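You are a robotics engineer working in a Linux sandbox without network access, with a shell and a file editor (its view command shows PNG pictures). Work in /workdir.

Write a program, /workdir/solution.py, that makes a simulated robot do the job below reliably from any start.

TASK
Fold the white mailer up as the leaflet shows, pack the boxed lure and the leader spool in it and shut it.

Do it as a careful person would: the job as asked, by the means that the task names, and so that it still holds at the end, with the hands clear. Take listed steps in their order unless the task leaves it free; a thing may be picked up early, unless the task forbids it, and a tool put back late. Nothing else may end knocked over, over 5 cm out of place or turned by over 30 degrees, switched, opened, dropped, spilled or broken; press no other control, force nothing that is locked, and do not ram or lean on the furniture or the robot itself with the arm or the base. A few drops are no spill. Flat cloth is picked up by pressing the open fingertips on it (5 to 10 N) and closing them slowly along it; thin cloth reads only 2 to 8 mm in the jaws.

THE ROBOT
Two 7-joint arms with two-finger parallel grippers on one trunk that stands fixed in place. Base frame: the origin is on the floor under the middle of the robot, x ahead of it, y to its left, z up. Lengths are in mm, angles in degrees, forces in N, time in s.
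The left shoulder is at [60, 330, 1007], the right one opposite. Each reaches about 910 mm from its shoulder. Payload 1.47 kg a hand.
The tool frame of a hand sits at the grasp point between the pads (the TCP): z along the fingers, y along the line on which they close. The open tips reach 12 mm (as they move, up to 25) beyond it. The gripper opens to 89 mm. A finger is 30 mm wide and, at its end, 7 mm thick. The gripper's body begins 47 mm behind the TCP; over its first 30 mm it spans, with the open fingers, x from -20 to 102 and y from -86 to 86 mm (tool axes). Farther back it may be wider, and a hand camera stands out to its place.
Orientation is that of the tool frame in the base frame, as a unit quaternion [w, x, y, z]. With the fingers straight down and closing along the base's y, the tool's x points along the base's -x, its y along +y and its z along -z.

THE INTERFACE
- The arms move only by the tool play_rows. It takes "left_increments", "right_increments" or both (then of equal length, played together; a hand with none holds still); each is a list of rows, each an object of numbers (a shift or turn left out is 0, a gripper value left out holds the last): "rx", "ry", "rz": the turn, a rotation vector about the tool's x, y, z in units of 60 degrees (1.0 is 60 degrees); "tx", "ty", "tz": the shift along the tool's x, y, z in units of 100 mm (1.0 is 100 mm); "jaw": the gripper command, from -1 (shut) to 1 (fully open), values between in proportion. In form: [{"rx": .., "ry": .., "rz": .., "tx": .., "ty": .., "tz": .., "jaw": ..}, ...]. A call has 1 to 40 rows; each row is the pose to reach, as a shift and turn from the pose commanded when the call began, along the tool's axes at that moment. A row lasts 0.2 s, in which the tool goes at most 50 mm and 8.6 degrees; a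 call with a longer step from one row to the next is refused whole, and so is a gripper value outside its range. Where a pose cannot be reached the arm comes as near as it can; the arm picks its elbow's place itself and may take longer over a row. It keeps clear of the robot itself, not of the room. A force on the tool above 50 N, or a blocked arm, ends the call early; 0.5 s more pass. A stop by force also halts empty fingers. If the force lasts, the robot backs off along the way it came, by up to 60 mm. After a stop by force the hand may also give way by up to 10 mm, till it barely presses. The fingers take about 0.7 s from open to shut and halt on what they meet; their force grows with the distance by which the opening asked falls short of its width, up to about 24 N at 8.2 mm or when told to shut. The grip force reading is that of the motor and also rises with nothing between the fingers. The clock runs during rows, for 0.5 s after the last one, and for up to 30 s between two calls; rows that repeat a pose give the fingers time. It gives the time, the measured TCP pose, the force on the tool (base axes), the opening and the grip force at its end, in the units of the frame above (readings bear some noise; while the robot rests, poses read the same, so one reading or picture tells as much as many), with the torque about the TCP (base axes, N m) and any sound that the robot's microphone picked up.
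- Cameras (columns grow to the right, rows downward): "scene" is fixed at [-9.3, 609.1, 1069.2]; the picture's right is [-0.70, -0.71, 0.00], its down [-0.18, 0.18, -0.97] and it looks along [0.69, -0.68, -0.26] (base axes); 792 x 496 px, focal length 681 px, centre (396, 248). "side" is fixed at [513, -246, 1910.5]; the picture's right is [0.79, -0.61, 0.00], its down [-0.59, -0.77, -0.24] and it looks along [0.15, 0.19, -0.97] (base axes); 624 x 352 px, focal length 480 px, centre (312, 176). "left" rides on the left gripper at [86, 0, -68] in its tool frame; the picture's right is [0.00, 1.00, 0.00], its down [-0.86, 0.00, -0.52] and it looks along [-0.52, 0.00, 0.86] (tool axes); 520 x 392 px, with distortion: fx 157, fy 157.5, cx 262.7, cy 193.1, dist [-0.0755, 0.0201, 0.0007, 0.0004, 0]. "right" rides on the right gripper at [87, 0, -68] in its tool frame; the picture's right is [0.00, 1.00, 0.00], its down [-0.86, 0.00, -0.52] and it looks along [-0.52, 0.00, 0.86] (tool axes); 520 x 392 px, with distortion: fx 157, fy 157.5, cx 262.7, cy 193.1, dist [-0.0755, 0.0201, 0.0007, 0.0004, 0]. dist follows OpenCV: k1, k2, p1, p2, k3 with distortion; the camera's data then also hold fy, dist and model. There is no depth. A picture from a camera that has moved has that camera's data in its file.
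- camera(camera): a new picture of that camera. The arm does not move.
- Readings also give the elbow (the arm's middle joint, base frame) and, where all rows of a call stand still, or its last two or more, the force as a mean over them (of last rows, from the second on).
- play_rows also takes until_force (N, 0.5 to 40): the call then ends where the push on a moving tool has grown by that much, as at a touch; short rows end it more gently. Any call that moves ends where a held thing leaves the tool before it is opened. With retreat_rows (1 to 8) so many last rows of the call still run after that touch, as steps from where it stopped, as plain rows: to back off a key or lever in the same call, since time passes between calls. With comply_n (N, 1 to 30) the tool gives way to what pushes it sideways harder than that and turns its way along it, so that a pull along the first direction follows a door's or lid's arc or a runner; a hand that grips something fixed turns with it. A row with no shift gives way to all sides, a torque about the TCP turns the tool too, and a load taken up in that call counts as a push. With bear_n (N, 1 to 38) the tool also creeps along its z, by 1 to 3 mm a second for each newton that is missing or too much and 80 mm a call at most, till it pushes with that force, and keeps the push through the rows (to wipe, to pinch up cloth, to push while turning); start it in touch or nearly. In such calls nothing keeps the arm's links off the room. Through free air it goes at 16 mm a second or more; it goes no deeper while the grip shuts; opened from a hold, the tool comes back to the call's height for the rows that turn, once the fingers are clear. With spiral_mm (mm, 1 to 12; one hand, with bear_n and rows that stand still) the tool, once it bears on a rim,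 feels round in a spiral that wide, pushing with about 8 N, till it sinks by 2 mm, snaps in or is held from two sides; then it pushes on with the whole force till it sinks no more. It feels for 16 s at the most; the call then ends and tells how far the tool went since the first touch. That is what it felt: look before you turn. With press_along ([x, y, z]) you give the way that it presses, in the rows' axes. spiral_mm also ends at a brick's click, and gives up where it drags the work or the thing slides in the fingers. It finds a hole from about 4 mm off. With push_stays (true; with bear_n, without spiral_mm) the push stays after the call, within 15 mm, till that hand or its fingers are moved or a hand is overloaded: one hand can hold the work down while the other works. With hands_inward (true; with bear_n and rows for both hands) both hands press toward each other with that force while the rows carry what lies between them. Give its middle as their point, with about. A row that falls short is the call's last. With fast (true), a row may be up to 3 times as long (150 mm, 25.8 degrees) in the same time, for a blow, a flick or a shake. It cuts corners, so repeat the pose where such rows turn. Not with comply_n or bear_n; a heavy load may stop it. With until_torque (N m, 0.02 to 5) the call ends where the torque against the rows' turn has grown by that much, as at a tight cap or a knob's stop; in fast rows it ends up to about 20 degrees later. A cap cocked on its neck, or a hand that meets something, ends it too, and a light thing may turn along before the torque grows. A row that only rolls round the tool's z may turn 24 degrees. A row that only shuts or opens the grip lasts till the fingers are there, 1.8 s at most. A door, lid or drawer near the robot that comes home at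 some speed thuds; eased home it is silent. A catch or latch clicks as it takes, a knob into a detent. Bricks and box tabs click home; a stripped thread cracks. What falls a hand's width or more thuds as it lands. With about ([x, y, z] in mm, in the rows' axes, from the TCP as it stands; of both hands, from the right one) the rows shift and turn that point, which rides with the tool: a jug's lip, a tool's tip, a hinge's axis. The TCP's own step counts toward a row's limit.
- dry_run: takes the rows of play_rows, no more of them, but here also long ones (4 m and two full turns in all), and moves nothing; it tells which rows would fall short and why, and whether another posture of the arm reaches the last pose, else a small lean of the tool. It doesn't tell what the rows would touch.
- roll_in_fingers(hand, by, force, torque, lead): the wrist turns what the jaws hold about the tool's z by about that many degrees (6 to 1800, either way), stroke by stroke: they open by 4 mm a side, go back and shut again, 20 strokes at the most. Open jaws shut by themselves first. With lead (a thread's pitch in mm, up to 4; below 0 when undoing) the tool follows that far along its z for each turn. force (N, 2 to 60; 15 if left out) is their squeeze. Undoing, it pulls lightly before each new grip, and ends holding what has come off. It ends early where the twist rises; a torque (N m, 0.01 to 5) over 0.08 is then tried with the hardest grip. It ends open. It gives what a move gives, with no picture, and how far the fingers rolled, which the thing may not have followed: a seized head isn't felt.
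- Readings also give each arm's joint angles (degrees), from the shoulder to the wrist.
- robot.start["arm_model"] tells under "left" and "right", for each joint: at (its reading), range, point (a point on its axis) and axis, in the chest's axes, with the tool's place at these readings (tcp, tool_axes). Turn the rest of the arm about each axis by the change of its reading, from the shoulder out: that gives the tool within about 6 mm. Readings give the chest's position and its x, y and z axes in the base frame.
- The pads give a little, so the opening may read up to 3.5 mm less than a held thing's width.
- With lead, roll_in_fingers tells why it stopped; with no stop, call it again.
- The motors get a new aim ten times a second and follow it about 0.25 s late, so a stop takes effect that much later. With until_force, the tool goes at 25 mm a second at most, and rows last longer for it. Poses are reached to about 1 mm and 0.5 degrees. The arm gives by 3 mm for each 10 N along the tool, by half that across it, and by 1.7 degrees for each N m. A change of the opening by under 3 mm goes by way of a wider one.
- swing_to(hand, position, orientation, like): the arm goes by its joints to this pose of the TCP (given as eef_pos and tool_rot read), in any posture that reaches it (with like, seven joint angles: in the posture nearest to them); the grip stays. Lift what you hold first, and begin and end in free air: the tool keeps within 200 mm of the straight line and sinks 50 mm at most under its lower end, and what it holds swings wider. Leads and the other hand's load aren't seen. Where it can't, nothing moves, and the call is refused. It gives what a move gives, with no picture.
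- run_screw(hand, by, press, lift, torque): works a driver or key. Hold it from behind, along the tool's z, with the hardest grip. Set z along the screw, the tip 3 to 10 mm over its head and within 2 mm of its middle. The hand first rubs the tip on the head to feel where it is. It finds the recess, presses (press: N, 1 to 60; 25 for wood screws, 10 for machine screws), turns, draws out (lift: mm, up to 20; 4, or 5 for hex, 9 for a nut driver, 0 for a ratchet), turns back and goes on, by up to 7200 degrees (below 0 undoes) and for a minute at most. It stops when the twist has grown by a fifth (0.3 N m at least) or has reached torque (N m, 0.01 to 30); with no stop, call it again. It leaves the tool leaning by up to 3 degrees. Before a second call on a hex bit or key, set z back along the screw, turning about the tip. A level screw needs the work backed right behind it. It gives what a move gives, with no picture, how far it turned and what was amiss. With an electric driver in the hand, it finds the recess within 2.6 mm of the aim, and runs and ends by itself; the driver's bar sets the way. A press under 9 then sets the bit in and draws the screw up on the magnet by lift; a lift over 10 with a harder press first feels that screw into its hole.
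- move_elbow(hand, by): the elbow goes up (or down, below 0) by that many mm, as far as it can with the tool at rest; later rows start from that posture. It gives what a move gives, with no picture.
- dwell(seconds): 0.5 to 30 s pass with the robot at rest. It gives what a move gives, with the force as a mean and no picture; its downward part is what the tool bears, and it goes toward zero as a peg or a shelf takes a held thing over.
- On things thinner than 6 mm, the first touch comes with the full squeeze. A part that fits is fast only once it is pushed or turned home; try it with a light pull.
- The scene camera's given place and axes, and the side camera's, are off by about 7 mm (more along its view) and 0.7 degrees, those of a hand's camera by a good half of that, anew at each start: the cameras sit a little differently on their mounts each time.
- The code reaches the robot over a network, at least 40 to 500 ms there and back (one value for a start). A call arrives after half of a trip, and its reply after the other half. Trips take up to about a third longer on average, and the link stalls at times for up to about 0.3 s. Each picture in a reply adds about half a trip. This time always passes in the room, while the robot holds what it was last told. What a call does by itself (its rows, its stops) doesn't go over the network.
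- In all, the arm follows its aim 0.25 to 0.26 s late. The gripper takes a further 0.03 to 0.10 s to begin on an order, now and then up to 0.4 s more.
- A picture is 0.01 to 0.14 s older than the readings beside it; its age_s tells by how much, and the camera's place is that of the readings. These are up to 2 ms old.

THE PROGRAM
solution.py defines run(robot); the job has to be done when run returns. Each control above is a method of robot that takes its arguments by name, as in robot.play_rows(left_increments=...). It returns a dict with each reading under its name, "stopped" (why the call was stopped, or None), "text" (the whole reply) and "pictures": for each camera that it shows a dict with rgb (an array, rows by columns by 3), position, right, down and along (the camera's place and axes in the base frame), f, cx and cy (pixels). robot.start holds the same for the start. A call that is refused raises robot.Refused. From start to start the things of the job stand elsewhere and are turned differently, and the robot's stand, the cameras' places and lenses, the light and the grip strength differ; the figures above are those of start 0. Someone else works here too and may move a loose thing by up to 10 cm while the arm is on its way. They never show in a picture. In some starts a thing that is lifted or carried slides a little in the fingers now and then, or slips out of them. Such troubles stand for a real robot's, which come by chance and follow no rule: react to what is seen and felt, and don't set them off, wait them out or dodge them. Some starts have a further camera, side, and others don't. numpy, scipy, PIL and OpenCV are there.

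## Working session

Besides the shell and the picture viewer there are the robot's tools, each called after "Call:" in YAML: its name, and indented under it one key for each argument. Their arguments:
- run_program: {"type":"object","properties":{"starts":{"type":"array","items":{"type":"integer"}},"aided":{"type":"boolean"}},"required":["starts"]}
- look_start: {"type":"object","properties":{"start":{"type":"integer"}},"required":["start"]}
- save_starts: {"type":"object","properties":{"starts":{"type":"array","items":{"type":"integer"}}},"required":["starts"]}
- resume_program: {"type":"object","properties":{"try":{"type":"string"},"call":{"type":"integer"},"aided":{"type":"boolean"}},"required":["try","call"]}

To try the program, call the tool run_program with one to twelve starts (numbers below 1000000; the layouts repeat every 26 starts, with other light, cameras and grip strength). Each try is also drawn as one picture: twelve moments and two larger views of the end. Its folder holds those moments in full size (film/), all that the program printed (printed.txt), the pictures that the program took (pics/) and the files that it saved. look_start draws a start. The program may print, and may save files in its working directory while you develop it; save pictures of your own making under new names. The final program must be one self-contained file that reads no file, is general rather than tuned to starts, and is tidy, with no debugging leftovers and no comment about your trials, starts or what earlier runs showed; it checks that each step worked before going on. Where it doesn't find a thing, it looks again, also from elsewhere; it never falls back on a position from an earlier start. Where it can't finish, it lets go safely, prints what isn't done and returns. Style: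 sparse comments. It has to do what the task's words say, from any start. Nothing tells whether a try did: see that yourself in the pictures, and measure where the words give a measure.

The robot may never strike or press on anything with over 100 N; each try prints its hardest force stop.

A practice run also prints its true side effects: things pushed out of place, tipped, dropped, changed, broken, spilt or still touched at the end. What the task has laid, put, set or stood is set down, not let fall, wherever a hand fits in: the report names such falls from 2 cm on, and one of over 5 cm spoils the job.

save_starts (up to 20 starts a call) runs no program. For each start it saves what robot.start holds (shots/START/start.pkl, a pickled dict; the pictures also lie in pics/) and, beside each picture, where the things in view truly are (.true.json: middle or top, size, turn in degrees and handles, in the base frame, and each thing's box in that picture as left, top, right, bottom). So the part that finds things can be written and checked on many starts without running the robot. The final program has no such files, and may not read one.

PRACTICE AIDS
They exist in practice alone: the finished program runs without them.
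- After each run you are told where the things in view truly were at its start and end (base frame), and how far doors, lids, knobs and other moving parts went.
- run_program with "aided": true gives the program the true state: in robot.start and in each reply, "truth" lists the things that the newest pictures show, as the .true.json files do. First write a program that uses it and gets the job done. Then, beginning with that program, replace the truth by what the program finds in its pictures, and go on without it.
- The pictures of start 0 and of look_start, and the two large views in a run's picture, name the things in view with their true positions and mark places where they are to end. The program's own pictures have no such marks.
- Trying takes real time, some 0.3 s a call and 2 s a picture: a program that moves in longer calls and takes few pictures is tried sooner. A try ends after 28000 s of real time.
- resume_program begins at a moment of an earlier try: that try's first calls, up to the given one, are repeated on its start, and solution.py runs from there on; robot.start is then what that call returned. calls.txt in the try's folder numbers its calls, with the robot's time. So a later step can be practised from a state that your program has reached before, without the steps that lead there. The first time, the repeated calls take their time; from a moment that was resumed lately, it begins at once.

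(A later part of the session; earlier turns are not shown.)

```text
truly, at the start (base frame, mm): white mailer middle [608.0, 117.0, 741.0], turned -75.0 degrees; boxed lure middle [673.0, 495.0, 749.0], turned -123.0 degrees; white mailer inside top [611.0, 118.0, 743.0], turned -75.0 degrees; leader spool middle [739.0, -189.0, 748.0], turned 8.0 degrees
truly, at the end (base frame, mm): white mailer middle [524.0, 3.0, 741.0], turned -100.0 degrees; boxed lure middle [673.0, 495.0, 749.0], turned -123.0 degrees; white mailer inside top [528.0, 2.0, 743.0], turned -100.0 degrees; leader spool middle [692.0, -270.0, 748.0], turned 8.0 degrees; white mailer left front ear middle [477.0, 129.0, 769.0], turned to -0.3 degrees (shut 90.0, open 0.0); white mailer right inner wall middle [492.0, -186.0, 742.0], turned to -0.1 degrees (shut 90.0, open 0.0); white mailer left inner wall middle [557.0, 191.0, 742.0], turned to -0.0 degrees (shut 90.0, open 0.0); white mailer right front ear middle [437.0, -100.0, 769.0], turned to -0.4 degrees (shut 90.0, open 0.0); white mailer right wall top middle [498.0, -153.0, 742.0], turned to 0.0 degrees (shut 90.0, open 0.0); white mailer left wall top middle [551.0, 158.0, 742.0], turned to 0.1 degrees (shut 90.0, open 0.0); white mailer right outer wall middle [503.0, -120.0, 742.0], turned to 0.0 degrees (shut 90.0, open 0.0); white mailer left outer wall middle [545.0, 125.0, 742.0], turned to 0.0 degrees (shut 90.0, open 0.0); white mailer right back ear middle [592.0, -127.0, 742.0], turned to 0.2 degrees (shut 90.0, open 0.0); white mailer front wall middle [457.0, 14.0, 770.0], turned to 71.5 degrees (shut 90.0, open 0.0); white mailer left back ear middle [631.0, 102.0, 742.0], turned to 0.3 degrees (shut 90.0, open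 0.0); white mailer right lid wing middle [682.0, -131.0, 742.0], turned to 0.1 degrees (shut 90.0, open 0.0)
truly, parts that move: white mailer left front ear turns from 90 (shut) to 0 (open) degrees: -0 at the start, -0.4 to 0.1 on the way, -0.3 at the end; white mailer left outer wall turns from 90 (shut) to 0 (open) degrees: -0 at the start, -0 to 0.1 on the way, 0 at the end; white mailer left wall top turns from 90 (shut) to 0 (open) degrees: 0 at the start, 0 to 0.1 on the way, 0.1 at the end; white mailer left inner wall turns from 90 (shut) to 0 (open) degrees: 0 at the start, 0 to 0 on the way, -0 at the end; white mailer front wall turns from 90 (shut) to 0 (open) degrees: 0 at the start, 0 to 132.8 on the way, 71.5 at the end; white mailer left back ear turns from 90 (shut) to 0 (open) degrees: 0 at the start, 0 to 0.3 on the way, 0.3 at the end; white mailer back wall turns from 90 (shut) to 0 (open) degrees: -0 at the start, -0 to 3.2 on the way, 0 at the end; white mailer right front ear turns from 90 (shut) to 0 (open) degrees: -0 at the start, -0.4 to -0 on the way, -0.4 at the end
backing off: stopped in row 14 (right hand): the force on the tool passed its limit at 50 N (the readings are from after the stop); the commanded pose is now the measured one
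backing off: left hand out of reach, approached as far as the arm can: row 8 (row 8: the arm is stretched; short by 33.0 mm and 3.0 degrees)
backing off: left hand out of reach, approached as far as the arm can: row 8 (row 8: the arm is stretched; short by 31.0 mm and 3.0 degrees)
backing off: left hand out of reach, approached as far as the arm can: row 8 (row 8: the arm is stretched; short by 34.0 mm and 3.0 degrees)
backing off: left hand out of reach, approached as far as the arm can: row 8 (row 8: the arm is stretched; short by 33.0 mm and 3.0 degrees)
Stopped: the back will not stay folded. Not done: raise the front and back walls, fold the right side, fold the left side, pack the boxed lure, pack the leader spool, shut the lid.

start 276: the program ran to its end; ended at 738 s after 340 calls; force stops 0; side effects: leader spool was dropped, not set down; leader spool was let fall 8 cm into its place; picture: runs/067_start276/film.png
truly, at the start (base frame, mm): white mailer middle [580.0, -58.0, 741.0], turned -114.0 degrees; boxed lure middle [816.0, 292.0, 749.0], turned -82.0 degrees; white mailer inside top [584.0, -60.0, 743.0], turned -114.0 degrees; leader spool middle [720.0, -406.0, 748.0], turned 177.0 degrees; teal t-shirt middle [819.0, 505.0, 751.0]
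truly, at the end (base frame, mm): white mailer middle [586.0, 12.0, 741.0], turned -89.0 degrees; boxed lure middle [620.0, 17.0, 752.0], turned -90.0 degrees; white mailer inside top [590.0, 12.0, 743.0], turned -89.0 degrees; leader spool middle [568.0, -160.0, 748.0], turned -178.0 degrees; white mailer left wall top middle [585.0, 102.0, 803.0], turned to 80.1 degrees (shut 90.0, open 0.0); white mailer left lid wing middle [654.0, 118.0, 860.0], turned to 0.3 degrees (shut 90.0, open 0.0); white mailer left front ear middle [552.0, 102.0, 771.0], turned to 89.5 degrees (shut 90.0, open 0.0); white mailer right wall top middle [587.0, -78.0, 803.0], turned to 80.5 degrees (shut 90.0, open 0.0); white mailer left outer wall middle [585.0, 106.0, 772.0], turned to 89.6 degrees (shut 90.0, open 0.0); white mailer left inner wall middle [585.0, 99.0, 774.0], turned to 99.1 degrees (shut 90.0, open 0.0); white mailer right front ear middle [554.0, -78.0, 771.0], turned to 89.5 degrees (shut 90.0, open 0.0); white mailer right lid wing middle [657.0, -91.0, 860.0], turned to 0.0 degrees (shut 90.0, open 0.0); white mailer right outer wall middle [587.0, -81.0, 772.0], turned to 89.6 degrees (shut 90.0, open 0.0); white mailer right inner wall middle [587.0, -74.0, 774.0], turned to 98.7 degrees (shut 90.0, open 0.0); white mailer left back ear middle [620.0, 103.0, 773.0], turned to 89.5 degrees (shut 90.0, open 0.0); white mailer right back ear middle [623.0, -77.0, 773.0], turned to 89.5 degrees (shut 90.0, open 0.0)
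truly, parts that move: white mailer left front ear turns from 90 (shut) to 0 (open) degrees: -0 at the start, -14.8 to 149 on the way, 89.5 at the end; white mailer left inner wall turns from 90 (shut) to 0 (open) degrees: 0 at the start, -1.2 to 108.3 on the way, 99.1 at the end; white mailer left wall top turns from 90 (shut) to 0 (open) degrees: 0 at the start, 0 to 91.5 on the way, 80.1 at the end; white mailer left outer wall turns from 90 (shut) to 0 (open) degrees: -0 at the start, -0 to 90.4 on the way, 89.6 at the end; white mailer front wall turns from 90 (shut) to 0 (open) degrees: 0 at the start, 0 to 142.1 on the way, 89.6 at the end; white mailer left back ear turns from 90 (shut) to 0 (open) degrees: 0 at the start, -74.5 to 140.3 on the way, 89.5 at the end; white mailer right inner wall turns from 90 (shut) to 0 (open) degrees: 0 at the start, -0.3 to 103.3 on the way, 98.7 at the end; white mailer right wall top turns from 90 (shut) to 0 (open) degrees: 0 at the start, -0.7 to 95.3 on the way, 80.5 at the end
Stopped: the leader spool is not in sight. Not done: pack the leader spool, shut the lid.

start 277: the program ran to its end; ended at 720 s after 316 calls; force stops 0; side effects: boxed lure was dropped, not set down; boxed lure was let fall 8 cm into its place; picture: runs/067_start277/film.png
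truly, at the start (base frame, mm): white mailer middle [583.0, -17.0, 741.0], turned -93.0 degrees; boxed lure middle [781.0, 210.0, 749.0], turned -99.0 degrees; white mailer inside top [587.0, -17.0, 743.0], turned -93.0 degrees; leader spool middle [683.0, -345.0, 748.0], turned 49.0 degrees; white mailer left front ear middle [502.0, 104.0, 741.0], turned to -0.0 degrees (shut 90.0, open 0.0); white mailer right inner wall middle [572.0, -208.0, 741.0], turned to 0.0 degrees (shut 90.0, open 0.0); white mailer left inner wall middle [594.0, 174.0, 741.0], turned to 0.0 degrees (shut 90.0, open 0.0); white mailer left wall top middle [593.0, 140.0, 741.0], turned to 0.0 degrees (shut 90.0, open 0.0); white mailer right front ear middle [489.0, -128.0, 741.0], turned to -0.0 degrees (shut 90.0, open 0.0); white mailer right wall top middle [574.0, -175.0, 741.0], turned to 0.0 degrees (shut 90.0, open 0.0); white mailer left outer wall middle [591.0, 107.0, 741.0], turned to -0.0 degrees (shut 90.0, open 0.0); white mailer right outer wall middle [576.0, -141.0, 741.0], turned to -0.0 degrees (shut 90.0, open 0.0); white mailer front wall middle [494.0, -12.0, 741.0], turned to 0.0 degrees (shut 90.0, open 0.0); white mailer right back ear middle [665.0, -138.0, 741.0], turned to 0.0 degrees (shut 90.0, open 0.0); white mailer left back ear middle [678.0, 94.0, 741.0], turned to 0.0 degrees (shut 90.0, open 0.0); white mailer back wall middle [673.0, -22.0, 741.0], turned to -0.0 degrees (shut 90.0, open 0.0)
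truly, at the end (base frame, mm): white mailer middle [593.0, 11.0, 741.0], turned -89.0 degrees; boxed lure middle [573.0, 211.0, 749.0], turned -89.0 degrees; white mailer inside top [597.0, 11.0, 743.0], turned -89.0 degrees; leader spool middle [683.0, -345.0, 748.0], turned 49.0 degrees; white mailer left wall top middle [592.0, 101.0, 803.0], turned to 80.4 degrees (shut 90.0, open 0.0); white mailer left lid wing middle [660.0, 116.0, 861.0], turned to 0.3 degrees (shut 90.0, open 0.0); white mailer left front ear middle [559.0, 101.0, 771.0], turned to 89.5 degrees (shut 90.0, open 0.0); white mailer right wall top middle [594.0, -79.0, 803.0], turned to 81.4 degrees (shut 90.0, open 0.0); white mailer right front ear middle [561.0, -80.0, 771.0], turned to 89.5 degrees (shut 90.0, open 0.0); white mailer right lid wing middle [663.0, -93.0, 861.0], turned to 0.0 degrees (shut 90.0, open 0.0); white mailer left outer wall middle [592.0, 104.0, 772.0], turned to 89.6 degrees (shut 90.0, open 0.0); white mailer left inner wall middle [592.0, 97.0, 774.0], turned to 98.9 degrees (shut 90.0, open 0.0); white mailer right outer wall middle [594.0, -83.0, 772.0], turned to 89.6 degrees (shut 90.0, open 0.0); white mailer right inner wall middle [594.0, -75.0, 774.0], turned to 97.8 degrees (shut 90.0, open 0.0); white mailer left back ear middle [627.0, 102.0, 773.0], turned to 89.5 degrees (shut 90.0, open 0.0); white mailer right back ear middle [630.0, -79.0, 773.0], turned to 89.5 degrees (shut 90.0, open 0.0)
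truly, parts that move: white mailer left front ear turns from 90 (shut) to 0 (open) degrees: -0 at the start, -12.9 to 145.3 on the way, 89.5 at the end; white mailer right inner wall turns from 90 (shut) to 0 (open) degrees: 0 at the start, 0 to 104.7 on the way, 97.8 at the end; white mailer left inner wall turns from 90 (shut) to 0 (open) degrees: 0 at the start, 0 to 105.3 on the way, 98.9 at the end; white mailer left wall top turns from 90 (shut) to 0 (open) degrees: 0 at the start, 0 to 94.6 on the way, 80.4 at the end; white mailer right front ear turns from 90 (shut) to 0 (open) degrees: -0 at the start, -12.9 to 153.8 on the way, 89.5 at the end; white mailer right wall top turns from 90 (shut) to 0 (open) degrees: 0 at the start, -0.7 to 96.9 on the way, 81.4 at the end; white mailer left outer wall turns from 90 (shut) to 0 (open) degrees: -0 at the start, -0.1 to 90.4 on the way, 89.6 at the end; white mailer right outer wall turns from 90 (shut) to 0 (open) degrees: -0 at the start, -0 to 90.4 on the way, 89.6 at the end
Stopped: the boxed lure cannot be moved off the wall. Not done: pack the boxed lure, pack the leader spool, shut the lid.

start 278: the program ran to its end; ended at 871 s after 351 calls; force stops 0; side effects: leader spool was dropped, not set down; leader spool was let fall 8 cm into its place; picture: runs/067_start278/film.png
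truly, at the start (base frame, mm): white mailer middle [569.0, -6.0, 741.0], turned -81.0 degrees; boxed lure middle [698.0, 280.0, 749.0], turned -63.0 degrees; white mailer inside top [573.0, -5.0, 743.0], turned -81.0 degrees; leader spool middle [745.0, -362.0, 748.0], turned -129.0 degrees
truly, at the end (base frame, mm): white mailer middle [588.0, 9.0, 741.0], turned -91.0 degrees; boxed lure middle [620.0, 11.0, 752.0], turned -91.0 degrees; white mailer inside top [592.0, 9.0, 743.0], turned -91.0 degrees; leader spool middle [557.0, -213.0, 748.0], turned 93.0 degrees; white mailer left wall top middle [589.0, 100.0, 803.0], turned to 81.0 degrees (shut 90.0, open 0.0); white mailer left front ear middle [556.0, 100.0, 771.0], turned to 89.5 degrees (shut 90.0, open 0.0); white mailer left lid wing middle [657.0, 113.0, 861.0], turned to 0.3 degrees (shut 90.0, open 0.0); white mailer right wall top middle [586.0, -81.0, 803.0], turned to 81.2 degrees (shut 90.0, open 0.0); white mailer right lid wing middle [654.0, -96.0, 861.0], turned to 0.0 degrees (shut 90.0, open 0.0); white mailer right front ear middle [553.0, -80.0, 771.0], turned to 89.5 degrees (shut 90.0, open 0.0); white mailer left outer wall middle [589.0, 103.0, 772.0], turned to 89.6 degrees (shut 90.0, open 0.0); white mailer left inner wall middle [589.0, 96.0, 774.0], turned to 98.3 degrees (shut 90.0, open 0.0); white mailer right outer wall middle [586.0, -84.0, 772.0], turned to 89.6 degrees (shut 90.0, open 0.0); white mailer right inner wall middle [586.0, -77.0, 774.0], turned to 98.0 degrees (shut 90.0, open 0.0); white mailer left back ear middle [624.0, 99.0, 773.0], turned to 89.5 degrees (shut 90.0, open 0.0); white mailer right back ear middle [621.0, -81.0, 773.0], turned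 to 89.5 degrees (shut 90.0, open 0.0)
truly, parts that move: white mailer left inner wall turns from 90 (shut) to 0 (open) degrees: 0 at the start, 0 to 100.2 on the way, 98.3 at the end; white mailer left wall top turns from 90 (shut) to 0 (open) degrees: 0 at the start, 0 to 96.2 on the way, 81 at the end; white mailer left outer wall turns from 90 (shut) to 0 (open) degrees: -0 at the start, -0 to 90.4 on the way, 89.6 at the end; white mailer left front ear turns from 90 (shut) to 0 (open) degrees: -0 at the start, -10.9 to 147.5 on the way, 89.5 at the end; white mailer left back ear turns from 90 (shut) to 0 (open) degrees: 0 at the start, -75 to 144 on the way, 89.5 at the end; white mailer left lid wing turns from 90 (shut) to 0 (open) degrees: 0 at the start, -0.7 to 7.6 on the way, 0.3 at the end; white mailer front wall turns from 90 (shut) to 0 (open) degrees: 0 at the start, 0 to 140.1 on the way, 89.4 at the end; white mailer back wall turns from 90 (shut) to 0 (open) degrees: -0 at the start, -0.1 to 161.5 on the way, 85.5 at the end
Stopped: the leader spool is not in sight. Not done: pack the leader spool, shut the lid.

start 279: the program ran to its end; ended at 745 s after 352 calls; force stops 0; side effects: boxed lure was dropped, not set down; boxed lure was let fall 8 cm into its place; leader spool was let fall 5 cm into its place; picture: runs/067_start279/film.png
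truly, at the start (base frame, mm): white mailer middle [569.0, 101.0, 741.0], turned -112.0 degrees; boxed lure middle [834.0, 271.0, 749.0], turned -78.0 degrees; white mailer inside top [573.0, 100.0, 743.0], turned -112.0 degrees; leader spool middle [747.0, -217.0, 748.0], turned 36.0 degrees; white mailer front wall middle [487.0, 135.0, 741.0], turned to 0.0 degrees (shut 90.0, open 0.0); white mailer left front ear middle [531.0, 242.0, 741.0], turned to -0.0 degrees (shut 90.0, open 0.0); white mailer right front ear middle [444.0, 27.0, 741.0], turned to -0.0 degrees (shut 90.0, open 0.0); white mailer left outer wall middle [616.0, 216.0, 741.0], turned to -0.0 degrees (shut 90.0, open 0.0); white mailer left wall top middle [629.0, 248.0, 741.0], turned to 0.0 degrees (shut 90.0, open 0.0); white mailer left inner wall middle [641.0, 278.0, 741.0], turned to 0.0 degrees (shut 90.0, open 0.0); white mailer right outer wall middle [523.0, -14.0, 741.0], turned to -0.0 degrees (shut 90.0, open 0.0); white mailer right wall top middle [510.0, -45.0, 741.0], turned to 0.0 degrees (shut 90.0, open 0.0); white mailer back wall middle [653.0, 68.0, 741.0], turned to -0.0 degrees (shut 90.0, open 0.0); white mailer left back ear middle [695.0, 176.0, 741.0], turned to 0.0 degrees (shut 90.0, open 0.0); white mailer right inner wall middle [498.0, -76.0, 741.0], turned to 0.0 degrees (shut 90.0, open 0.0); white mailer right back ear middle [608.0, -39.0, 741.0], turned to 0.0 degrees (shut 90.0, open 0.0)
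truly, at the end (base frame, mm): white mailer middle [596.0, 11.0, 741.0], turned -90.0 degrees; boxed lure middle [623.0, 15.0, 752.0], turned -90.0 degrees; white mailer inside top [600.0, 11.0, 743.0], turned -90.0 degrees; leader spool middle [568.0, -93.0, 767.0], turned -3.0 degrees; white mailer left wall top middle [597.0, 101.0, 803.0], turned to 80.4 degrees (shut 90.0, open 0.0); white mailer left front ear middle [564.0, 101.0, 771.0], turned to 89.5 degrees (shut 90.0, open 0.0); white mailer left lid wing middle [666.0, 115.0, 860.0], turned to 0.3 degrees (shut 90.0, open 0.0); white mailer right wall top middle [595.0, -80.0, 803.0], turned to 80.8 degrees (shut 90.0, open 0.0); white mailer left outer wall middle [597.0, 104.0, 772.0], turned to 89.6 degrees (shut 90.0, open 0.0); white mailer right front ear middle [562.0, -79.0, 771.0], turned to 89.5 degrees (shut 90.0, open 0.0); white mailer right lid wing middle [665.0, -94.0, 860.0], turned to 0.0 degrees (shut 90.0, open 0.0); white mailer left inner wall middle [597.0, 97.0, 774.0], turned to 98.8 degrees (shut 90.0, open 0.0); white mailer right outer wall middle [595.0, -83.0, 772.0], turned to 89.6 degrees (shut 90.0, open 0.0); white mailer right inner wall middle [595.0, -76.0, 774.0], turned to 98.4 degrees (shut 90.0, open 0.0); white mailer left back ear middle [632.0, 100.0, 773.0], turned to 89.5 degrees (shut 90.0, open 0.0); white mailer right back ear middle [631.0, -80.0, 773.0], turned to 89.5 degrees (shut 90.0, open 0.0)
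truly, parts that move: white mailer front wall turns from 90 (shut) to 0 (open) degrees: 0 at the start, 0 to 143 on the way, 89.4 at the end; white mailer left front ear turns from 90 (shut) to 0 (open) degrees: -0 at the start, -17.3 to 147.3 on the way, 89.5 at the end; white mailer right front ear turns from 90 (shut) to 0 (open) degrees: -0 at the start, -17.3 to 152.9 on the way, 89.5 at the end; white mailer left outer wall turns from 90 (shut) to 0 (open) degrees: -0 at the start, -0 to 90.4 on the way, 89.6 at the end; white mailer left wall top turns from 90 (shut) to 0 (open) degrees: 0 at the start, 0 to 92.5 on the way, 80.4 at the end; white mailer left inner wall turns from 90 (shut) to 0 (open) degrees: 0 at the start, -0.1 to 102.8 on the way, 98.8 at the end; white mailer right outer wall turns from 90 (shut) to 0 (open) degrees: -0 at the start, -0 to 90.4 on the way, 89.6 at the end; white mailer right wall top turns from 90 (shut) to 0 (open) degrees: 0 at the start, -0.8 to 94.1 on the way, 80.8 at the end
Stopped: the leader spool is not in sight. Not done: pack the leader spool, shut the lid.

start 280: the program ran to its end; ended at 955 s after 392 calls; force stops 0; side effects: leader spool was dropped, not set down; leader spool was let fall 8 cm into its place; picture: runs/067_start280/film.png
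truly, at the start (base frame, mm): white mailer middle [611.0, -12.0, 741.0], turned 61.0 degrees; boxed lure middle [760.0, 393.0, 749.0], turned -82.0 degrees; white mailer inside top [608.0, -10.0, 743.0], turned 61.0 degrees; leader spool middle [702.0, -333.0, 748.0], turned 72.0 degrees; white mailer tuck flap middle [383.0, 117.0, 741.0], turned to -0.0 degrees (shut 90.0, open 0.0); white mailer right lid wing middle [507.0, 167.0, 741.0], turned to 0.0 degrees (shut 90.0, open 0.0); white mailer lid middle [457.0, 76.0, 741.0], turned to -0.0 degrees (shut 90.0, open 0.0); white mailer back wall middle [533.0, 32.0, 741.0], turned to -0.0 degrees (shut 90.0, open 0.0); white mailer right back ear middle [591.0, 133.0, 741.0], turned to 0.0 degrees (shut 90.0, open 0.0); white mailer left lid wing middle [404.0, -15.0, 741.0], turned to 0.0 degrees (shut 90.0, open 0.0); white mailer left back ear middle [477.0, -69.0, 741.0], turned to 0.0 degrees (shut 90.0, open 0.0); white mailer right outer wall middle [672.0, 96.0, 741.0], turned to -0.0 degrees (shut 90.0, open 0.0); white mailer right wall top middle [689.0, 126.0, 741.0], turned to 0.0 degrees (shut 90.0, open 0.0); white mailer right inner wall middle [705.0, 155.0, 741.0], turned to 0.0 degrees (shut 90.0, open 0.0); white mailer left outer wall middle [550.0, -120.0, 741.0], turned to -0.0 degrees (shut 90.0, open 0.0)
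truly, at the end (base frame, mm): white mailer middle [546.0, 8.0, 741.0], turned -90.0 degrees; boxed lure middle [578.0, 9.0, 752.0], turned 88.0 degrees; white mailer inside top [550.0, 8.0, 743.0], turned -90.0 degrees; leader spool middle [522.0, -23.0, 751.0], turned 117.0 degrees; white mailer left wall top middle [546.0, 98.0, 803.0], turned to 80.5 degrees (shut 90.0, open 0.0); white mailer right wall top middle [546.0, -82.0, 803.0], turned to 80.3 degrees (shut 90.0, open 0.0); white mailer left outer wall middle [546.0, 102.0, 772.0], turned to 89.6 degrees (shut 90.0, open 0.0); white mailer right outer wall middle [545.0, -85.0, 772.0], turned to 89.6 degrees (shut 90.0, open 0.0); white mailer left lid wing middle [546.0, 86.0, 778.0], turned to 101.9 degrees (shut 90.0, open 0.0); white mailer left inner wall middle [546.0, 95.0, 774.0], turned to 98.7 degrees (shut 90.0, open 0.0); white mailer right lid wing middle [546.0, -69.0, 778.0], turned to 102.0 degrees (shut 90.0, open 0.0); white mailer right inner wall middle [546.0, -78.0, 774.0], turned to 99.0 degrees (shut 90.0, open 0.0); white mailer left front ear middle [513.0, 98.0, 771.0], turned to 89.5 degrees (shut 90.0, open 0.0); white mailer right front ear middle [512.0, -82.0, 771.0], turned to 89.5 degrees (shut 90.0, open 0.0); white mailer left back ear middle [578.0, 98.0, 770.0], turned to 89.5 degrees (shut 90.0, open 0.0); white mailer right back ear middle [578.0, -82.0, 770.0], turned to 89.5 degrees (shut 90.0, open 0.0)
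truly, parts that move: white mailer tuck flap turns from 90 (shut) to 0 (open) degrees: -0 at the start, -0.5 to 110.7 on the way, 88.5 at the end; white mailer right lid wing turns from 90 (shut) to 0 (open) degrees: 0 at the start, 0 to 172 on the way, 102 at the end; white mailer lid turns from 90 (shut) to 0 (open) degrees: -0 at the start, -4.2 to 91.1 on the way, 91 at the end; white mailer back wall turns from 90 (shut) to 0 (open) degrees: -0 at the start, -0 to 161.3 on the way, 91.3 at the end; white mailer right back ear turns from 90 (shut) to 0 (open) degrees: 0 at the start, -74.4 to 144.5 on the way, 89.5 at the end; white mailer left lid wing turns from 90 (shut) to 0 (open) degrees: 0 at the start, 0 to 172 on the way, 101.9 at the end; white mailer left back ear turns from 90 (shut) to 0 (open) degrees: 0 at the start, -74.4 to 143.3 on the way, 89.5 at the end; white mailer right outer wall turns from 90 (shut) to 0 (open) degrees: -0 at the start, -0 to 90.4 on the way, 89.6 at the end
The mailer is folded, packed and shut.

start 281: the program ran to its end; ended at 1144 s after 521 calls; force stops 0; side effects: none; picture: runs/067_start281/film.png
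truly, at the start (base frame, mm): white mailer middle [614.0, 71.0, 741.0], turned 152.0 degrees; boxed lure middle [586.0, 310.0, 749.0], turned -177.0 degrees; white mailer inside top [612.0, 68.0, 743.0], turned 152.0 degrees; leader spool middle [736.0, -167.0, 748.0], turned 101.0 degrees; white mailer right front ear middle [553.0, 204.0, 741.0], turned to -0.0 degrees (shut 90.0, open 0.0); white mailer right inner wall middle [445.0, 161.0, 741.0], turned to -0.0 degrees (shut 90.0, open 0.0); white mailer right wall top middle [474.0, 145.0, 741.0], turned to -0.0 degrees (shut 90.0, open 0.0); white mailer right outer wall middle [504.0, 129.0, 741.0], turned to -0.0 degrees (shut 90.0, open 0.0); white mailer tuck flap middle [491.0, -160.0, 741.0], turned to -0.0 degrees (shut 90.0, open 0.0); white mailer lid middle [531.0, -86.0, 741.0], turned to -0.0 degrees (shut 90.0, open 0.0); white mailer right back ear middle [470.0, 48.0, 741.0], turned to -0.0 degrees (shut 90.0, open 0.0); white mailer right lid wing middle [438.0, -37.0, 741.0], turned to -0.0 degrees (shut 90.0, open 0.0); white mailer front wall middle [656.0, 150.0, 741.0], turned to 0.0 degrees (shut 90.0, open 0.0); white mailer left lid wing middle [623.0, -135.0, 741.0], turned to 0.0 degrees (shut 90.0, open 0.0); white mailer back wall middle [572.0, -8.0, 741.0], turned to -0.0 degrees (shut 90.0, open 0.0); white mailer left back ear middle [675.0, -61.0, 741.0], turned to 0.0 degrees (shut 90.0, open 0.0)
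truly, at the end (base frame, mm): white mailer middle [548.0, 8.0, 741.0], turned -90.0 degrees; boxed lure middle [578.0, 26.0, 752.0], turned -91.0 degrees; white mailer inside top [552.0, 8.0, 743.0], turned -90.0 degrees; leader spool middle [523.0, 6.0, 751.0], turned 142.0 degrees; white mailer right wall top middle [548.0, -82.0, 803.0], turned to 80.4 degrees (shut 90.0, open 0.0); white mailer left wall top middle [549.0, 97.0, 803.0], turned to 80.3 degrees (shut 90.0, open 0.0); white mailer right lid wing middle [546.0, -70.0, 786.0], turned to 101.7 degrees (shut 90.0, open 0.0); white mailer right outer wall middle [548.0, -86.0, 772.0], turned to 89.6 degrees (shut 90.0, open 0.0); white mailer right inner wall middle [548.0, -79.0, 774.0], turned to 98.9 degrees (shut 90.0, open 0.0); white mailer left lid wing middle [546.0, 81.0, 787.0], turned to 112.3 degrees (shut 90.0, open 0.0); white mailer right back ear middle [580.0, -83.0, 770.0], turned to 89.5 degrees (shut 90.0, open 0.0); white mailer right front ear middle [515.0, -82.0, 771.0], turned to 89.5 degrees (shut 90.0, open 0.0); white mailer left outer wall middle [549.0, 101.0, 772.0], turned to 90.2 degrees (shut 90.0, open 0.0); white mailer left inner wall middle [549.0, 94.0, 774.0], turned to 98.9 degrees (shut 90.0, open 0.0); white mailer left front ear middle [516.0, 98.0, 771.0], turned to 89.7 degrees (shut 90.0, open 0.0); white mailer left back ear middle [581.0, 98.0, 770.0], turned to 89.7 degrees (shut 90.0, open 0.0)
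truly, parts that move: white mailer right front ear turns from 90 (shut) to 0 (open) degrees: -0 at the start, -16.1 to 150.5 on the way, 89.5 at the end; white mailer right inner wall turns from 90 (shut) to 0 (open) degrees: -0 at the start, -0.5 to 109.6 on the way, 98.9 at the end; white mailer right wall top turns from 90 (shut) to 0 (open) degrees: -0 at the start, -0.8 to 95.4 on the way, 80.4 at the end; white mailer right outer wall turns from 90 (shut) to 0 (open) degrees: -0 at the start, -0.1 to 90.4 on the way, 89.6 at the end; white mailer tuck flap turns from 90 (shut) to 0 (open) degrees: -0 at the start, -0 to 115.4 on the way, 95.5 at the end; white mailer lid turns from 90 (shut) to 0 (open) degrees: -0 at the start, -5.9 to 83.7 on the way, 83.5 at the end; white mailer right back ear turns from 90 (shut) to 0 (open) degrees: -0 at the start, -74.3 to 145.8 on the way, 89.5 at the end; white mailer right lid wing turns from 90 (shut) to 0 (open) degrees: -0 at the start, -0 to 172 on the way, 101.7 at the end
The mailer is folded, packed and shut.

start 282: the program ran to its end; ended at 932 s after 430 calls; force stops 0; side effects: leader spool was dropped, not set down; leader spool was let fall 8 cm into its place; picture: runs/067_start282/film.png
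truly, at the start (base frame, mm): white mailer middle [579.0, 60.0, 741.0], turned -95.0 degrees; boxed lure middle [778.0, 313.0, 749.0], turned -4.0 degrees; white mailer inside top [583.0, 59.0, 743.0], turned -95.0 degrees; leader spool middle [721.0, -222.0, 748.0], turned 112.0 degrees; white mailer right front ear middle [481.0, -49.0, 741.0], turned to -0.0 degrees (shut 90.0, open 0.0); white mailer right inner wall middle [563.0, -131.0, 741.0], turned to 0.0 degrees (shut 90.0, open 0.0); white mailer right wall top middle [565.0, -98.0, 741.0], turned to 0.0 degrees (shut 90.0, open 0.0); white mailer right outer wall middle [568.0, -64.0, 741.0], turned to -0.0 degrees (shut 90.0, open 0.0); white mailer front wall middle [490.0, 67.0, 741.0], turned to 0.0 degrees (shut 90.0, open 0.0); white mailer right back ear middle [657.0, -64.0, 741.0], turned to 0.0 degrees (shut 90.0, open 0.0); white mailer back wall middle [668.0, 52.0, 741.0], turned to -0.0 degrees (shut 90.0, open 0.0); white mailer right lid wing middle [748.0, -59.0, 741.0], turned to 0.0 degrees (shut 90.0, open 0.0); white mailer left front ear middle [500.0, 183.0, 741.0], turned to -0.0 degrees (shut 90.0, open 0.0)
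truly, at the end (base frame, mm): white mailer middle [539.0, 8.0, 741.0], turned -90.0 degrees; boxed lure middle [562.0, 13.0, 752.0], turned 91.0 degrees; white mailer inside top [543.0, 8.0, 743.0], turned -90.0 degrees; leader spool middle [509.0, -20.0, 751.0], turned 170.0 degrees; white mailer left wall top middle [539.0, 98.0, 803.0], turned to 80.9 degrees (shut 90.0, open 0.0); white mailer right wall top middle [539.0, -82.0, 803.0], turned to 80.5 degrees (shut 90.0, open 0.0); white mailer left lid wing middle [537.0, 85.0, 787.0], turned to 101.6 degrees (shut 90.0, open 0.0); white mailer right lid wing middle [536.0, -70.0, 787.0], turned to 101.7 degrees (shut 90.0, open 0.0); white mailer left outer wall middle [539.0, 101.0, 772.0], turned to 89.6 degrees (shut 90.0, open 0.0); white mailer right outer wall middle [539.0, -86.0, 772.0], turned to 89.6 degrees (shut 90.0, open 0.0); white mailer left inner wall middle [539.0, 94.0, 774.0], turned to 98.4 degrees (shut 90.0, open 0.0); white mailer right inner wall middle [539.0, -79.0, 774.0], turned to 98.8 degrees (shut 90.0, open 0.0); white mailer left front ear middle [506.0, 98.0, 771.0], turned to 89.5 degrees (shut 90.0, open 0.0); white mailer right front ear middle [506.0, -82.0, 771.0], turned to 89.5 degrees (shut 90.0, open 0.0); white mailer left back ear middle [572.0, 98.0, 770.0], turned to 89.5 degrees (shut 90.0, open 0.0); white mailer right back ear middle [571.0, -82.0, 770.0], turned to 89.5 degrees (shut 90.0, open 0.0)
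truly, parts that move: white mailer right front ear turns from 90 (shut) to 0 (open) degrees: -0 at the start, -17.6 to 145.4 on the way, 89.5 at the end; white mailer right inner wall turns from 90 (shut) to 0 (open) degrees: 0 at the start, -1 to 109.3 on the way, 98.8 at the end; white mailer right wall top turns from 90 (shut) to 0 (open) degrees: 0 at the start, -0.8 to 96.5 on the way, 80.5 at the end; white mailer right outer wall turns from 90 (shut) to 0 (open) degrees: -0 at the start, -0 to 90.4 on the way, 89.6 at the end; white mailer front wall turns from 90 (shut) to 0 (open) degrees: 0 at the start, 0 to 143.1 on the way, 89.4 at the end; white mailer right back ear turns from 90 (shut) to 0 (open) degrees: 0 at the start, -74.8 to 142.7 on the way, 89.5 at the end; white mailer back wall turns from 90 (shut) to 0 (open) degrees: -0 at the start, -0 to 161.4 on the way, 91.3 at the end; white mailer right lid wing turns from 90 (shut) to 0 (open) degrees: 0 at the start, 0 to 172 on the way, 101.7 at the end
The mailer is folded, packed and shut.

start 283: the program ran to its end; ended at 808 s after 360 calls; force stops 0; side effects: leader spool was dropped, not set down; leader spool was let fall 9 cm into its place; picture: runs/067_start283/film.png
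truly, at the start (base frame, mm): white mailer middle [572.0, 48.0, 741.0], turned -94.0 degrees; boxed lure middle [781.0, 262.0, 749.0], turned 99.0 degrees; white mailer inside top [576.0, 47.0, 743.0], turned -94.0 degrees; leader spool middle [652.0, -338.0, 748.0], turned 86.0 degrees; white mailer right front ear middle [475.0, -61.0, 741.0], turned to -0.0 degrees (shut 90.0, open 0.0); white mailer right inner wall middle [557.0, -143.0, 741.0], turned to 0.0 degrees (shut 90.0, open 0.0); white mailer right wall top middle [559.0, -110.0, 741.0], turned to 0.0 degrees (shut 90.0, open 0.0); white mailer right outer wall middle [562.0, -76.0, 741.0], turned to -0.0 degrees (shut 90.0, open 0.0); white mailer front wall middle [483.0, 55.0, 741.0], turned to 0.0 degrees (shut 90.0, open 0.0); white mailer right back ear middle [651.0, -75.0, 741.0], turned to 0.0 degrees (shut 90.0, open 0.0); white mailer back wall middle [661.0, 41.0, 741.0], turned to -0.0 degrees (shut 90.0, open 0.0); white mailer right lid wing middle [741.0, -70.0, 741.0], turned to 0.0 degrees (shut 90.0, open 0.0)
truly, at the end (base frame, mm): white mailer middle [592.0, 13.0, 741.0], turned -89.0 degrees; boxed lure middle [623.0, 16.0, 752.0], turned 91.0 degrees; white mailer inside top [596.0, 13.0, 743.0], turned -89.0 degrees; leader spool middle [570.0, -195.0, 748.0], turned -127.0 degrees; white mailer left wall top middle [590.0, 103.0, 803.0], turned to 80.4 degrees (shut 90.0, open 0.0); white mailer left lid wing middle [658.0, 118.0, 861.0], turned to 0.2 degrees (shut 90.0, open 0.0); white mailer left front ear middle [557.0, 102.0, 771.0], turned to 89.5 degrees (shut 90.0, open 0.0); white mailer right wall top middle [593.0, -77.0, 803.0], turned to 80.6 degrees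 (shut 90.0, open 0.0); white mailer left outer wall middle [590.0, 106.0, 772.0], turned to 89.6 degrees (shut 90.0, open 0.0); white mailer left inner wall middle [590.0, 99.0, 774.0], turned to 98.8 degrees (shut 90.0, open 0.0); white mailer right front ear middle [560.0, -78.0, 771.0], turned to 89.5 degrees (shut 90.0, open 0.0); white mailer right lid wing middle [661.0, -91.0, 861.0], turned to 0.0 degrees (shut 90.0, open 0.0); white mailer right outer wall middle [593.0, -81.0, 772.0], turned to 89.6 degrees (shut 90.0, open 0.0); white mailer right inner wall middle [593.0, -74.0, 774.0], turned to 98.7 degrees (shut 90.0, open 0.0); white mailer left back ear middle [625.0, 103.0, 773.0], turned to 89.5 degrees (shut 90.0, open 0.0); white mailer right back ear middle [629.0, -77.0, 773.0], turned to 89.5 degrees (shut 90.0, open 0.0)
truly, parts that move: white mailer right front ear turns from 90 (shut) to 0 (open) degrees: -0 at the start, -20.4 to 149.6 on the way, 89.5 at the end; white mailer right inner wall turns from 90 (shut) to 0 (open) degrees: 0 at the start, -1.8 to 104.4 on the way, 98.7 at the end; white mailer right wall top turns from 90 (shut) to 0 (open) degrees: 0 at the start, -0.7 to 96.7 on the way, 80.6 at the end; white mailer right outer wall turns from 90 (shut) to 0 (open) degrees: -0 at the start, -0 to 90.4 on the way, 89.6 at the end; white mailer front wall turns from 90 (shut) to 0 (open) degrees: 0 at the start, 0 to 144.2 on the way, 89.4 at the end; white mailer right back ear turns from 90 (shut) to 0 (open) degrees: 0 at the start, -75.2 to 144.7 on the way, 89.5 at the end; white mailer back wall turns from 90 (shut) to 0 (open) degrees: -0 at the start, -0 to 161.5 on the way, 85.6 at the end; white mailer right lid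 wing turns from 90 (shut) to 0 (open) degrees: 0 at the start, 0 to 0 on the way, 0 at the end
Stopped: the leader spool is not in sight. Not done: pack the leader spool, shut the lid.
```

```bash
cd /workdir; cp final_065.py solution.py; n=$(ls runs | tail -1 | cut -c1-3); for d in runs/${n}_*; do echo "== $d"; grep -E "^X|PRINT" $d/log.txt | sed 's/  */ /g; s/^X //; s/\. / /g; s/\.\]/]/g' | cut -c1-110; done
```

```text
== runs/067_start272
PRINT backing off: stopped in row 14 (right hand): the force on the tool passed its limit at 50 N (the reading
PRINT backing off: left hand out of reach, approached as far as the arm can: row 7 (row 7: the arm is stretche
PRINT backing off: left hand out of reach, approached as far as the arm can: row 7 (row 7: the arm is stretche
PRINT backing off: left hand out of reach, approached as far as the arm can: row 7 (row 7: the arm is stretche
PRINT backing off: left hand out of reach, approached as far as the arm can: row 7 (row 7: the arm is stretche
PRINT Stopped: the back will not stay folded Not done: raise the front and back walls, fold the right side, fo
== runs/067_start273
1 DROP boxed lure 38 -> [-14.3 34.5 41.3] yaw -90 tilt 33
patch lure l [-4 36] [32 50] true [-14.3 37.1 41.3] yaw -90 tilt 33
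rub l [-4.5 67.8 21.5] [-2.2 32.4 17 ]
patch lure l [-11 -3] [23 57] true [-10.8 -2.3 12.3] yaw -90 tilt 0
patch lure l [34 -5] [26 57] true [34.4 -5.1 12.3] yaw -90 tilt 0
1 DROP leader spool 75 -> [-22 -29.1 11.3] yaw 4 tilt 180
patch spool r [-22 -32] [30 30] true [-22.5 -31.6 11.3] yaw 4 tilt 180
PRINT The mailer is folded, packed and shut.
== runs/067_start274
2 DROP boxed lure 55 -> [-12.4 48.2 45.2] yaw -91 tilt 40
patch lure l [ 0 51] [34 47] true [-12 50.4 45.2] yaw -91 tilt 40
rub l [ 0.1 67.1 82.9] [ 6.4 15.2 40.6]
patch lure l [-1 50] [33 48] true [-12 49.9 45.2] yaw -90 tilt 39
rub l [-1.5 69.1 82.8] [ 5.8 19.8 39.5]
patch lure l [ 0 51] [34 49] true [-12.3 49.8 45.2] yaw -90 tilt 39
PUSHED [-13.4 29.8 12.2] yaw -90 tilt 0
patch lure l [-14 27] [22 53] true [-13.5 28.8 12.2] yaw -90 tilt 0
rub l [-13.9 60.1 21.2] [-13.2 32.7 16.7]
patch lure l [-14 4] [22 56] true [-13.4 2.9 12.2] yaw -90 tilt 0
patch lure l [36 3] [24 57] true [36.1 2.5 12.2] yaw -89 tilt 0
2 DROP leader spool 83 -> [-19.8 -38.2 11.2] yaw 70 tilt 180
patch spool r [-20 -40] [30 30] true [-20.1 -39.7 11.2] yaw 70 tilt 180
PRINT The mailer is folded, packed and shut.
== runs/067_start275
PRINT backing off: stopped in row 14 (right hand): the force on the tool passed its limit at 50 N (the reading
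PRINT backing off: left hand out of reach, approached as far as the arm can: row 8 (row 8: the arm is stretche
PRINT backing off: left hand out of reach, approached as far as the arm can: row 8 (row 8: the arm is stretche
PRINT backing off: left hand out of reach, approached as far as the arm can: row 8 (row 8: the arm is stretche
PRINT backing off: left hand out of reach, approached as far as the arm can: row 8 (row 8: the arm is stretche
PRINT Stopped: the back will not stay folded Not done: raise the front and back walls, fold the right side, fo
== runs/067_start276
4 DROP boxed lure 78 -> [-12.8 71.7 56.2] yaw -90 tilt 61
patch lure l [ 3 80] [37 38] true [-12.9 73.6 56.2] yaw -90 tilt 61
rub l [ 3.1 67.5 83.2] [12.1 8.5 25.5]
patch lure l [ 3 62] [35 48] true [-10.4 58.8 48.2] yaw -90 tilt 45
rub l [ 2.6 68.2 83.8] [11.4 10.3 30.4]
patch lure l [ 2 57] [34 49] true [-9.7 54.2 46.2] yaw -90 tilt 41
PUSHED [-10.6 30.2 12.2] yaw -90 tilt 0
patch lure l [-10 28] [24 56] true [-10.8 29.6 12.2] yaw -90 tilt 0
rub l [-9 64.9 21.1] [-9.3 36.8 16.4]
patch lure l [-9 5] [23 57] true [-9.3 5.1 12.2] yaw -90 tilt 0
patch lure l [36 5] [24 57] true [36.1 5.7 12.2] yaw -90 tilt 0
4 DROP leader spool 118 -> [ -17.1 -170.2 8.2] yaw -178 tilt 180
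patch spool r [ -19 -164] [29 22] true [ -18.8 -173.1 8.2] yaw -178 tilt 180
PRINT Stopped: the leader spool is not in sight Not done: pack the leader spool, shut the lid.
== runs/067_start277
5 DROP boxed lure 145 -> [-13.9 147.9 9.2] yaw -89 tilt 0
patch lure l [-14 138] [22 42] true [-14.1 151.1 9.2] yaw -89 tilt 0
rub l [-14.5 115.5 18.1] [-14.3 169.6 13.1]
patch lure l [ 58 134] [22 36] true [-12.8 203.4 9.2] yaw -89 tilt 0
patch lure l [ 58 134] [22 36] true [-12.9 202.9 9.2] yaw -89 tilt 0
patch lure l [ 58 135] [22 37] true [-13.3 203 9.2] yaw -89 tilt 0
patch lure l [ 59 137] [21 37] true [-12.7 203.3 9.2] yaw -89 tilt 0
patch lure l [ 58 133] [22 35] true [-13.7 202.1 9.2] yaw -89 tilt 0
patch lure l [ 58 135] [22 35] true [-14.9 201.5 9.2] yaw -89 tilt 0
PRINT Stopped: the boxed lure cannot be moved off the wall Not done: pack the boxed lure, pack the leader spoo
== runs/067_start278
6 DROP boxed lure 130 -> [-12.4 135.9 41.2] yaw -91 tilt 38
patch lure l [ -3 133] [31 45] true [-11.8 137.8 41.2] yaw -91 tilt 38
rub l [ -3.7 115.7 79.1] [ 5.3 171.4 13.4]
patch lure l [ -9 145] [23 29] true [ -8.9 173.8 9.2] yaw -90 tilt 0
6 DROP boxed lure 50 -> [-12 42.9 43.2] yaw -91 tilt 37
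patch lure l [-2 44] [32 48] true [-12.1 43.9 43.2] yaw -91 tilt 37
rub l [-1.9 68.3 82.9] [ 8 26.4 16.3]
patch lure l [-7 18] [25 56] true [-6.8 17.1 12.2] yaw -89 tilt 0
rub l [-9.2 54.8 21.4] [-8.8 38.8 15.6]
patch lure l [-6 2] [24 56] true [-7 1.5 12.2] yaw -90 tilt 0
patch lure l [34 2] [24 56] true [34.5 2.5 12.2] yaw -91 tilt 0
6 DROP leader spool 98 -> [ -24.6 -221.9 8.2] yaw 93 tilt 180
patch spool r None true [ -25.3 -224 8.2] yaw 93 tilt 180
PRINT Stopped: the leader spool is not in sight Not done: pack the leader spool, shut the lid.
== runs/067_start279
7 DROP boxed lure 115 -> [-13.2 119.4 48.2] yaw -90 tilt 49
patch lure l [ 0 116] [34 44] true [-13.3 121.1 48.2] yaw -90 tilt 49
rub l [ 1.2 115.9 82.6] [ 7 170 39.9]
patch lure l [ -3 134] [31 40] true [-11.5 141.1 40.2] yaw -90 tilt 37
rub l [ -2.2 116 80 ] [ 6.8 172.2 13.2]
patch lure l [-10 146] [22 28] true [ -9.8 174.4 9.2] yaw -90 tilt 0
7 DROP boxed lure 33 -> [-12.8 28.2 12.2] yaw -90 tilt 0
patch lure l [-13 28] [23 54] true [-12.9 28.7 12.2] yaw -90 tilt 0
rub l [-13 64.4 21.1] [-10.7 36.5 16 ]
patch lure l [-13 3] [23 57] true [-12.3 3.9 12.2] yaw -90 tilt 0
patch lure l [27 5] [25 57] true [27 5.7 12.2] yaw -90 tilt 0
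7 DROP leader spool 90 -> [ -26.7 -101 27.2] yaw -3 tilt 90
patch spool r None true [ -26.1 -104.1 27.2] yaw -3 tilt 90
PRINT Stopped: the leader spool is not in sight Not done: pack the leader spool, shut the lid.
== runs/067_start280
8 DROP boxed lure 100 -> [-13.2 192.8 9.1] yaw 90 tilt 180
patch lure l [-13 157] [21 19] true [-13.5 194.4 9.1] yaw 90 tilt 180
8 DROP boxed lure 22 -> [-14.3 21.8 12.1] yaw 90 tilt 180
patch lure l [-13 23] [23 55] true [-14.3 23.7 12.1] yaw 90 tilt 180
rub l [-12.5 60.5 21.1] [-12.7 37.4 16.3]
patch lure l [-11 2] [23 56] true [-11.2 2.7 12.1] yaw 89 tilt 180
patch lure l [33 2] [25 56] true [33 2.1 12.1] yaw 89 tilt 180
8 DROP leader spool 30 -> [-22.4 -30.3 11.1] yaw 117 tilt 0
patch spool r [-23 -32] [29 30] true [-22.6 -32.1 11.1] yaw 117 tilt 0
PRINT The mailer is folded, packed and shut.
== runs/067_start281
9 DROP boxed lure 90 -> [-12.7 112 51.3] yaw -90 tilt 57
patch lure l [ 1 109] [35 39] true [-11.7 114.4 51.3] yaw -90 tilt 57
rub l [ 1.5 116 81 ] [ 8.1 170.1 37.6]
patch lure l [ -1 131] [31 41] true [ -9.9 138.6 41.3] yaw -90 tilt 38
rub l [ -1.3 115.7 82.2] [ 8.1 169.7 13.2]
patch lure l [ -8 143] [22 27] true [ -7.6 173.1 9.3] yaw -90 tilt 0
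9 DROP boxed lure 70 -> [-12.9 64.4 52.3] yaw -90 tilt 52
patch lure l [ 0 71] [34 43] true [-12.5 66.9 52.3] yaw -90 tilt 52
rub l [ 0.1 67.2 83.5] [ 7.4 9 28.6]
patch lure l [-1 60] [33 48] true [-11.4 57 47.3] yaw -90 tilt 44
rub l [ 0.4 67.1 83.6] [ 8.4 7.2 30.1]
patch lure l [ 1 56] [33 48] true [-10.9 53.1 46.3] yaw -91 tilt 41
PUSHED [-10.6 29.1 12.3] yaw -91 tilt 0
patch lure l [-11 28] [23 54] true [-10.9 29.2 12.3] yaw -91 tilt 0
rub l [-11.4 64.7 21.3] [-11.1 37 18.6]
patch lure l [-14 8] [24 56] true [-12.9 8.6 12.3] yaw -92 tilt 0
patch lure l [28 9] [24 55] true [29.6 9.3 12.3] yaw -91 tilt 0
9 DROP leader spool 135 -> [ -21.8 -188.6 8.3] yaw 108 tilt 0
patch spool r [ -26 -167] [26 9] true [ -24.3 -189.9 8.3] yaw 108 tilt 0
9 DROP leader spool 68 -> [-17.6 -54.7 21.3] yaw 143 tilt 157
patch spool r [-24 -56] [30 30] true [-25.3 -58 21.3] yaw 143 tilt 157
rub r [-23.2 68.4 33.7] [-22 11.1 26.4]
patch spool r [-24 -4] [30 30] true [-23.6 -4 11.3] yaw 141 tilt 180
PRINT The mailer is folded, packed and shut.
== runs/067_start282
10 DROP boxed lure 160 -> [-12.4 157.1 9.2] yaw 89 tilt 0
patch lure l [-13 142] [23 38] true [-12.4 158.8 9.2] yaw 89 tilt 0
rub l [-12.8 114.8 18.2] [-12.1 169.9 13.9]
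patch lure l [-11 167] [23 13] true [-11 212.1 9.2] yaw 90 tilt 0
10 DROP boxed lure 60 -> [-11.8 52.7 47.2] yaw 90 tilt 43
patch lure l [-2 56] [32 46] true [-11.9 53.9 47.2] yaw 90 tilt 43
rub l [-2.6 67.2 85.2] [ 3.3 11.8 36.4]
patch lure l [-2 51] [32 47] true [-11.4 49.1 45.2] yaw 89 tilt 40
rub l [-1.2 67.9 84.3] [ 5.1 17.2 44.6]
patch lure l [ 1 38] [31 48] true [-8.7 37.5 42.2] yaw 89 tilt 35
PUSHED [-8.5 28.5 12.2] yaw 89 tilt 0
patch lure l [-8 27] [24 55] true [-8.3 28.4 12.2] yaw 89 tilt 0
rub l [-7.7 64.1 21.1] [-9.1 37.2 18.1]
patch lure l [-9 5] [23 57] true [-9.1 4.5 12.2] yaw 88 tilt 0
patch lure l [24 6] [24 56] true [24.1 6.1 12.2] yaw 89 tilt 0
10 DROP leader spool 72 -> [-29.2 -27.8 11.2] yaw 168 tilt 180
patch spool r [-29 -29] [29 29] true [-29.5 -30.1 11.2] yaw 168 tilt 180
PRINT The mailer is folded, packed and shut.
== runs/067_start283
11 DROP boxed lure 122 -> [-12.1 128.5 44.3] yaw 91 tilt 42
patch lure l [ -1 128] [33 46] true [-11.7 131.2 44.3] yaw 91 tilt 42
rub l [ -1.1 116.6 82.7] [ 6.1 170 42.6]
patch lure l [ 0 134] [32 38] true [ -8.3 143.3 39.3] yaw 91 tilt 36
rub l [ -0.2 115.9 78.7] [ 9.7 170.7 13.8]
patch lure l [ -8 146] [22 26] true [ -7.6 176.3 9.3] yaw 91 tilt 0
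11 DROP boxed lure 42 -> [-13.9 35 41.3] yaw 91 tilt 34
patch lure l [-3 37] [31 49] true [-12.9 37 41.3] yaw 91 tilt 34
rub l [-2.3 68.3 78.6] [ 5.1 32.3 16.7]
patch lure l [-10 21] [24 55] true [-11.4 21.5 12.3] yaw 90 tilt 0
rub l [-8.4 57.3 21.3] [-9.1 36.3 16.4]
patch lure l [-12 4] [24 56] true [-11.7 4.6 12.3] yaw 90 tilt 0
patch lure l [33 5] [23 55] true [33.3 4.6 12.3] yaw 91 tilt 0
11 DROP leader spool 113 -> [ -23.2 -206 8.3] yaw -127 tilt 180
patch spool r None true [ -24.1 -208.2 8.3] yaw -127 tilt 180
PRINT Stopped: the leader spool is not in sight Not done: pack the leader spool, shut the lid.
```

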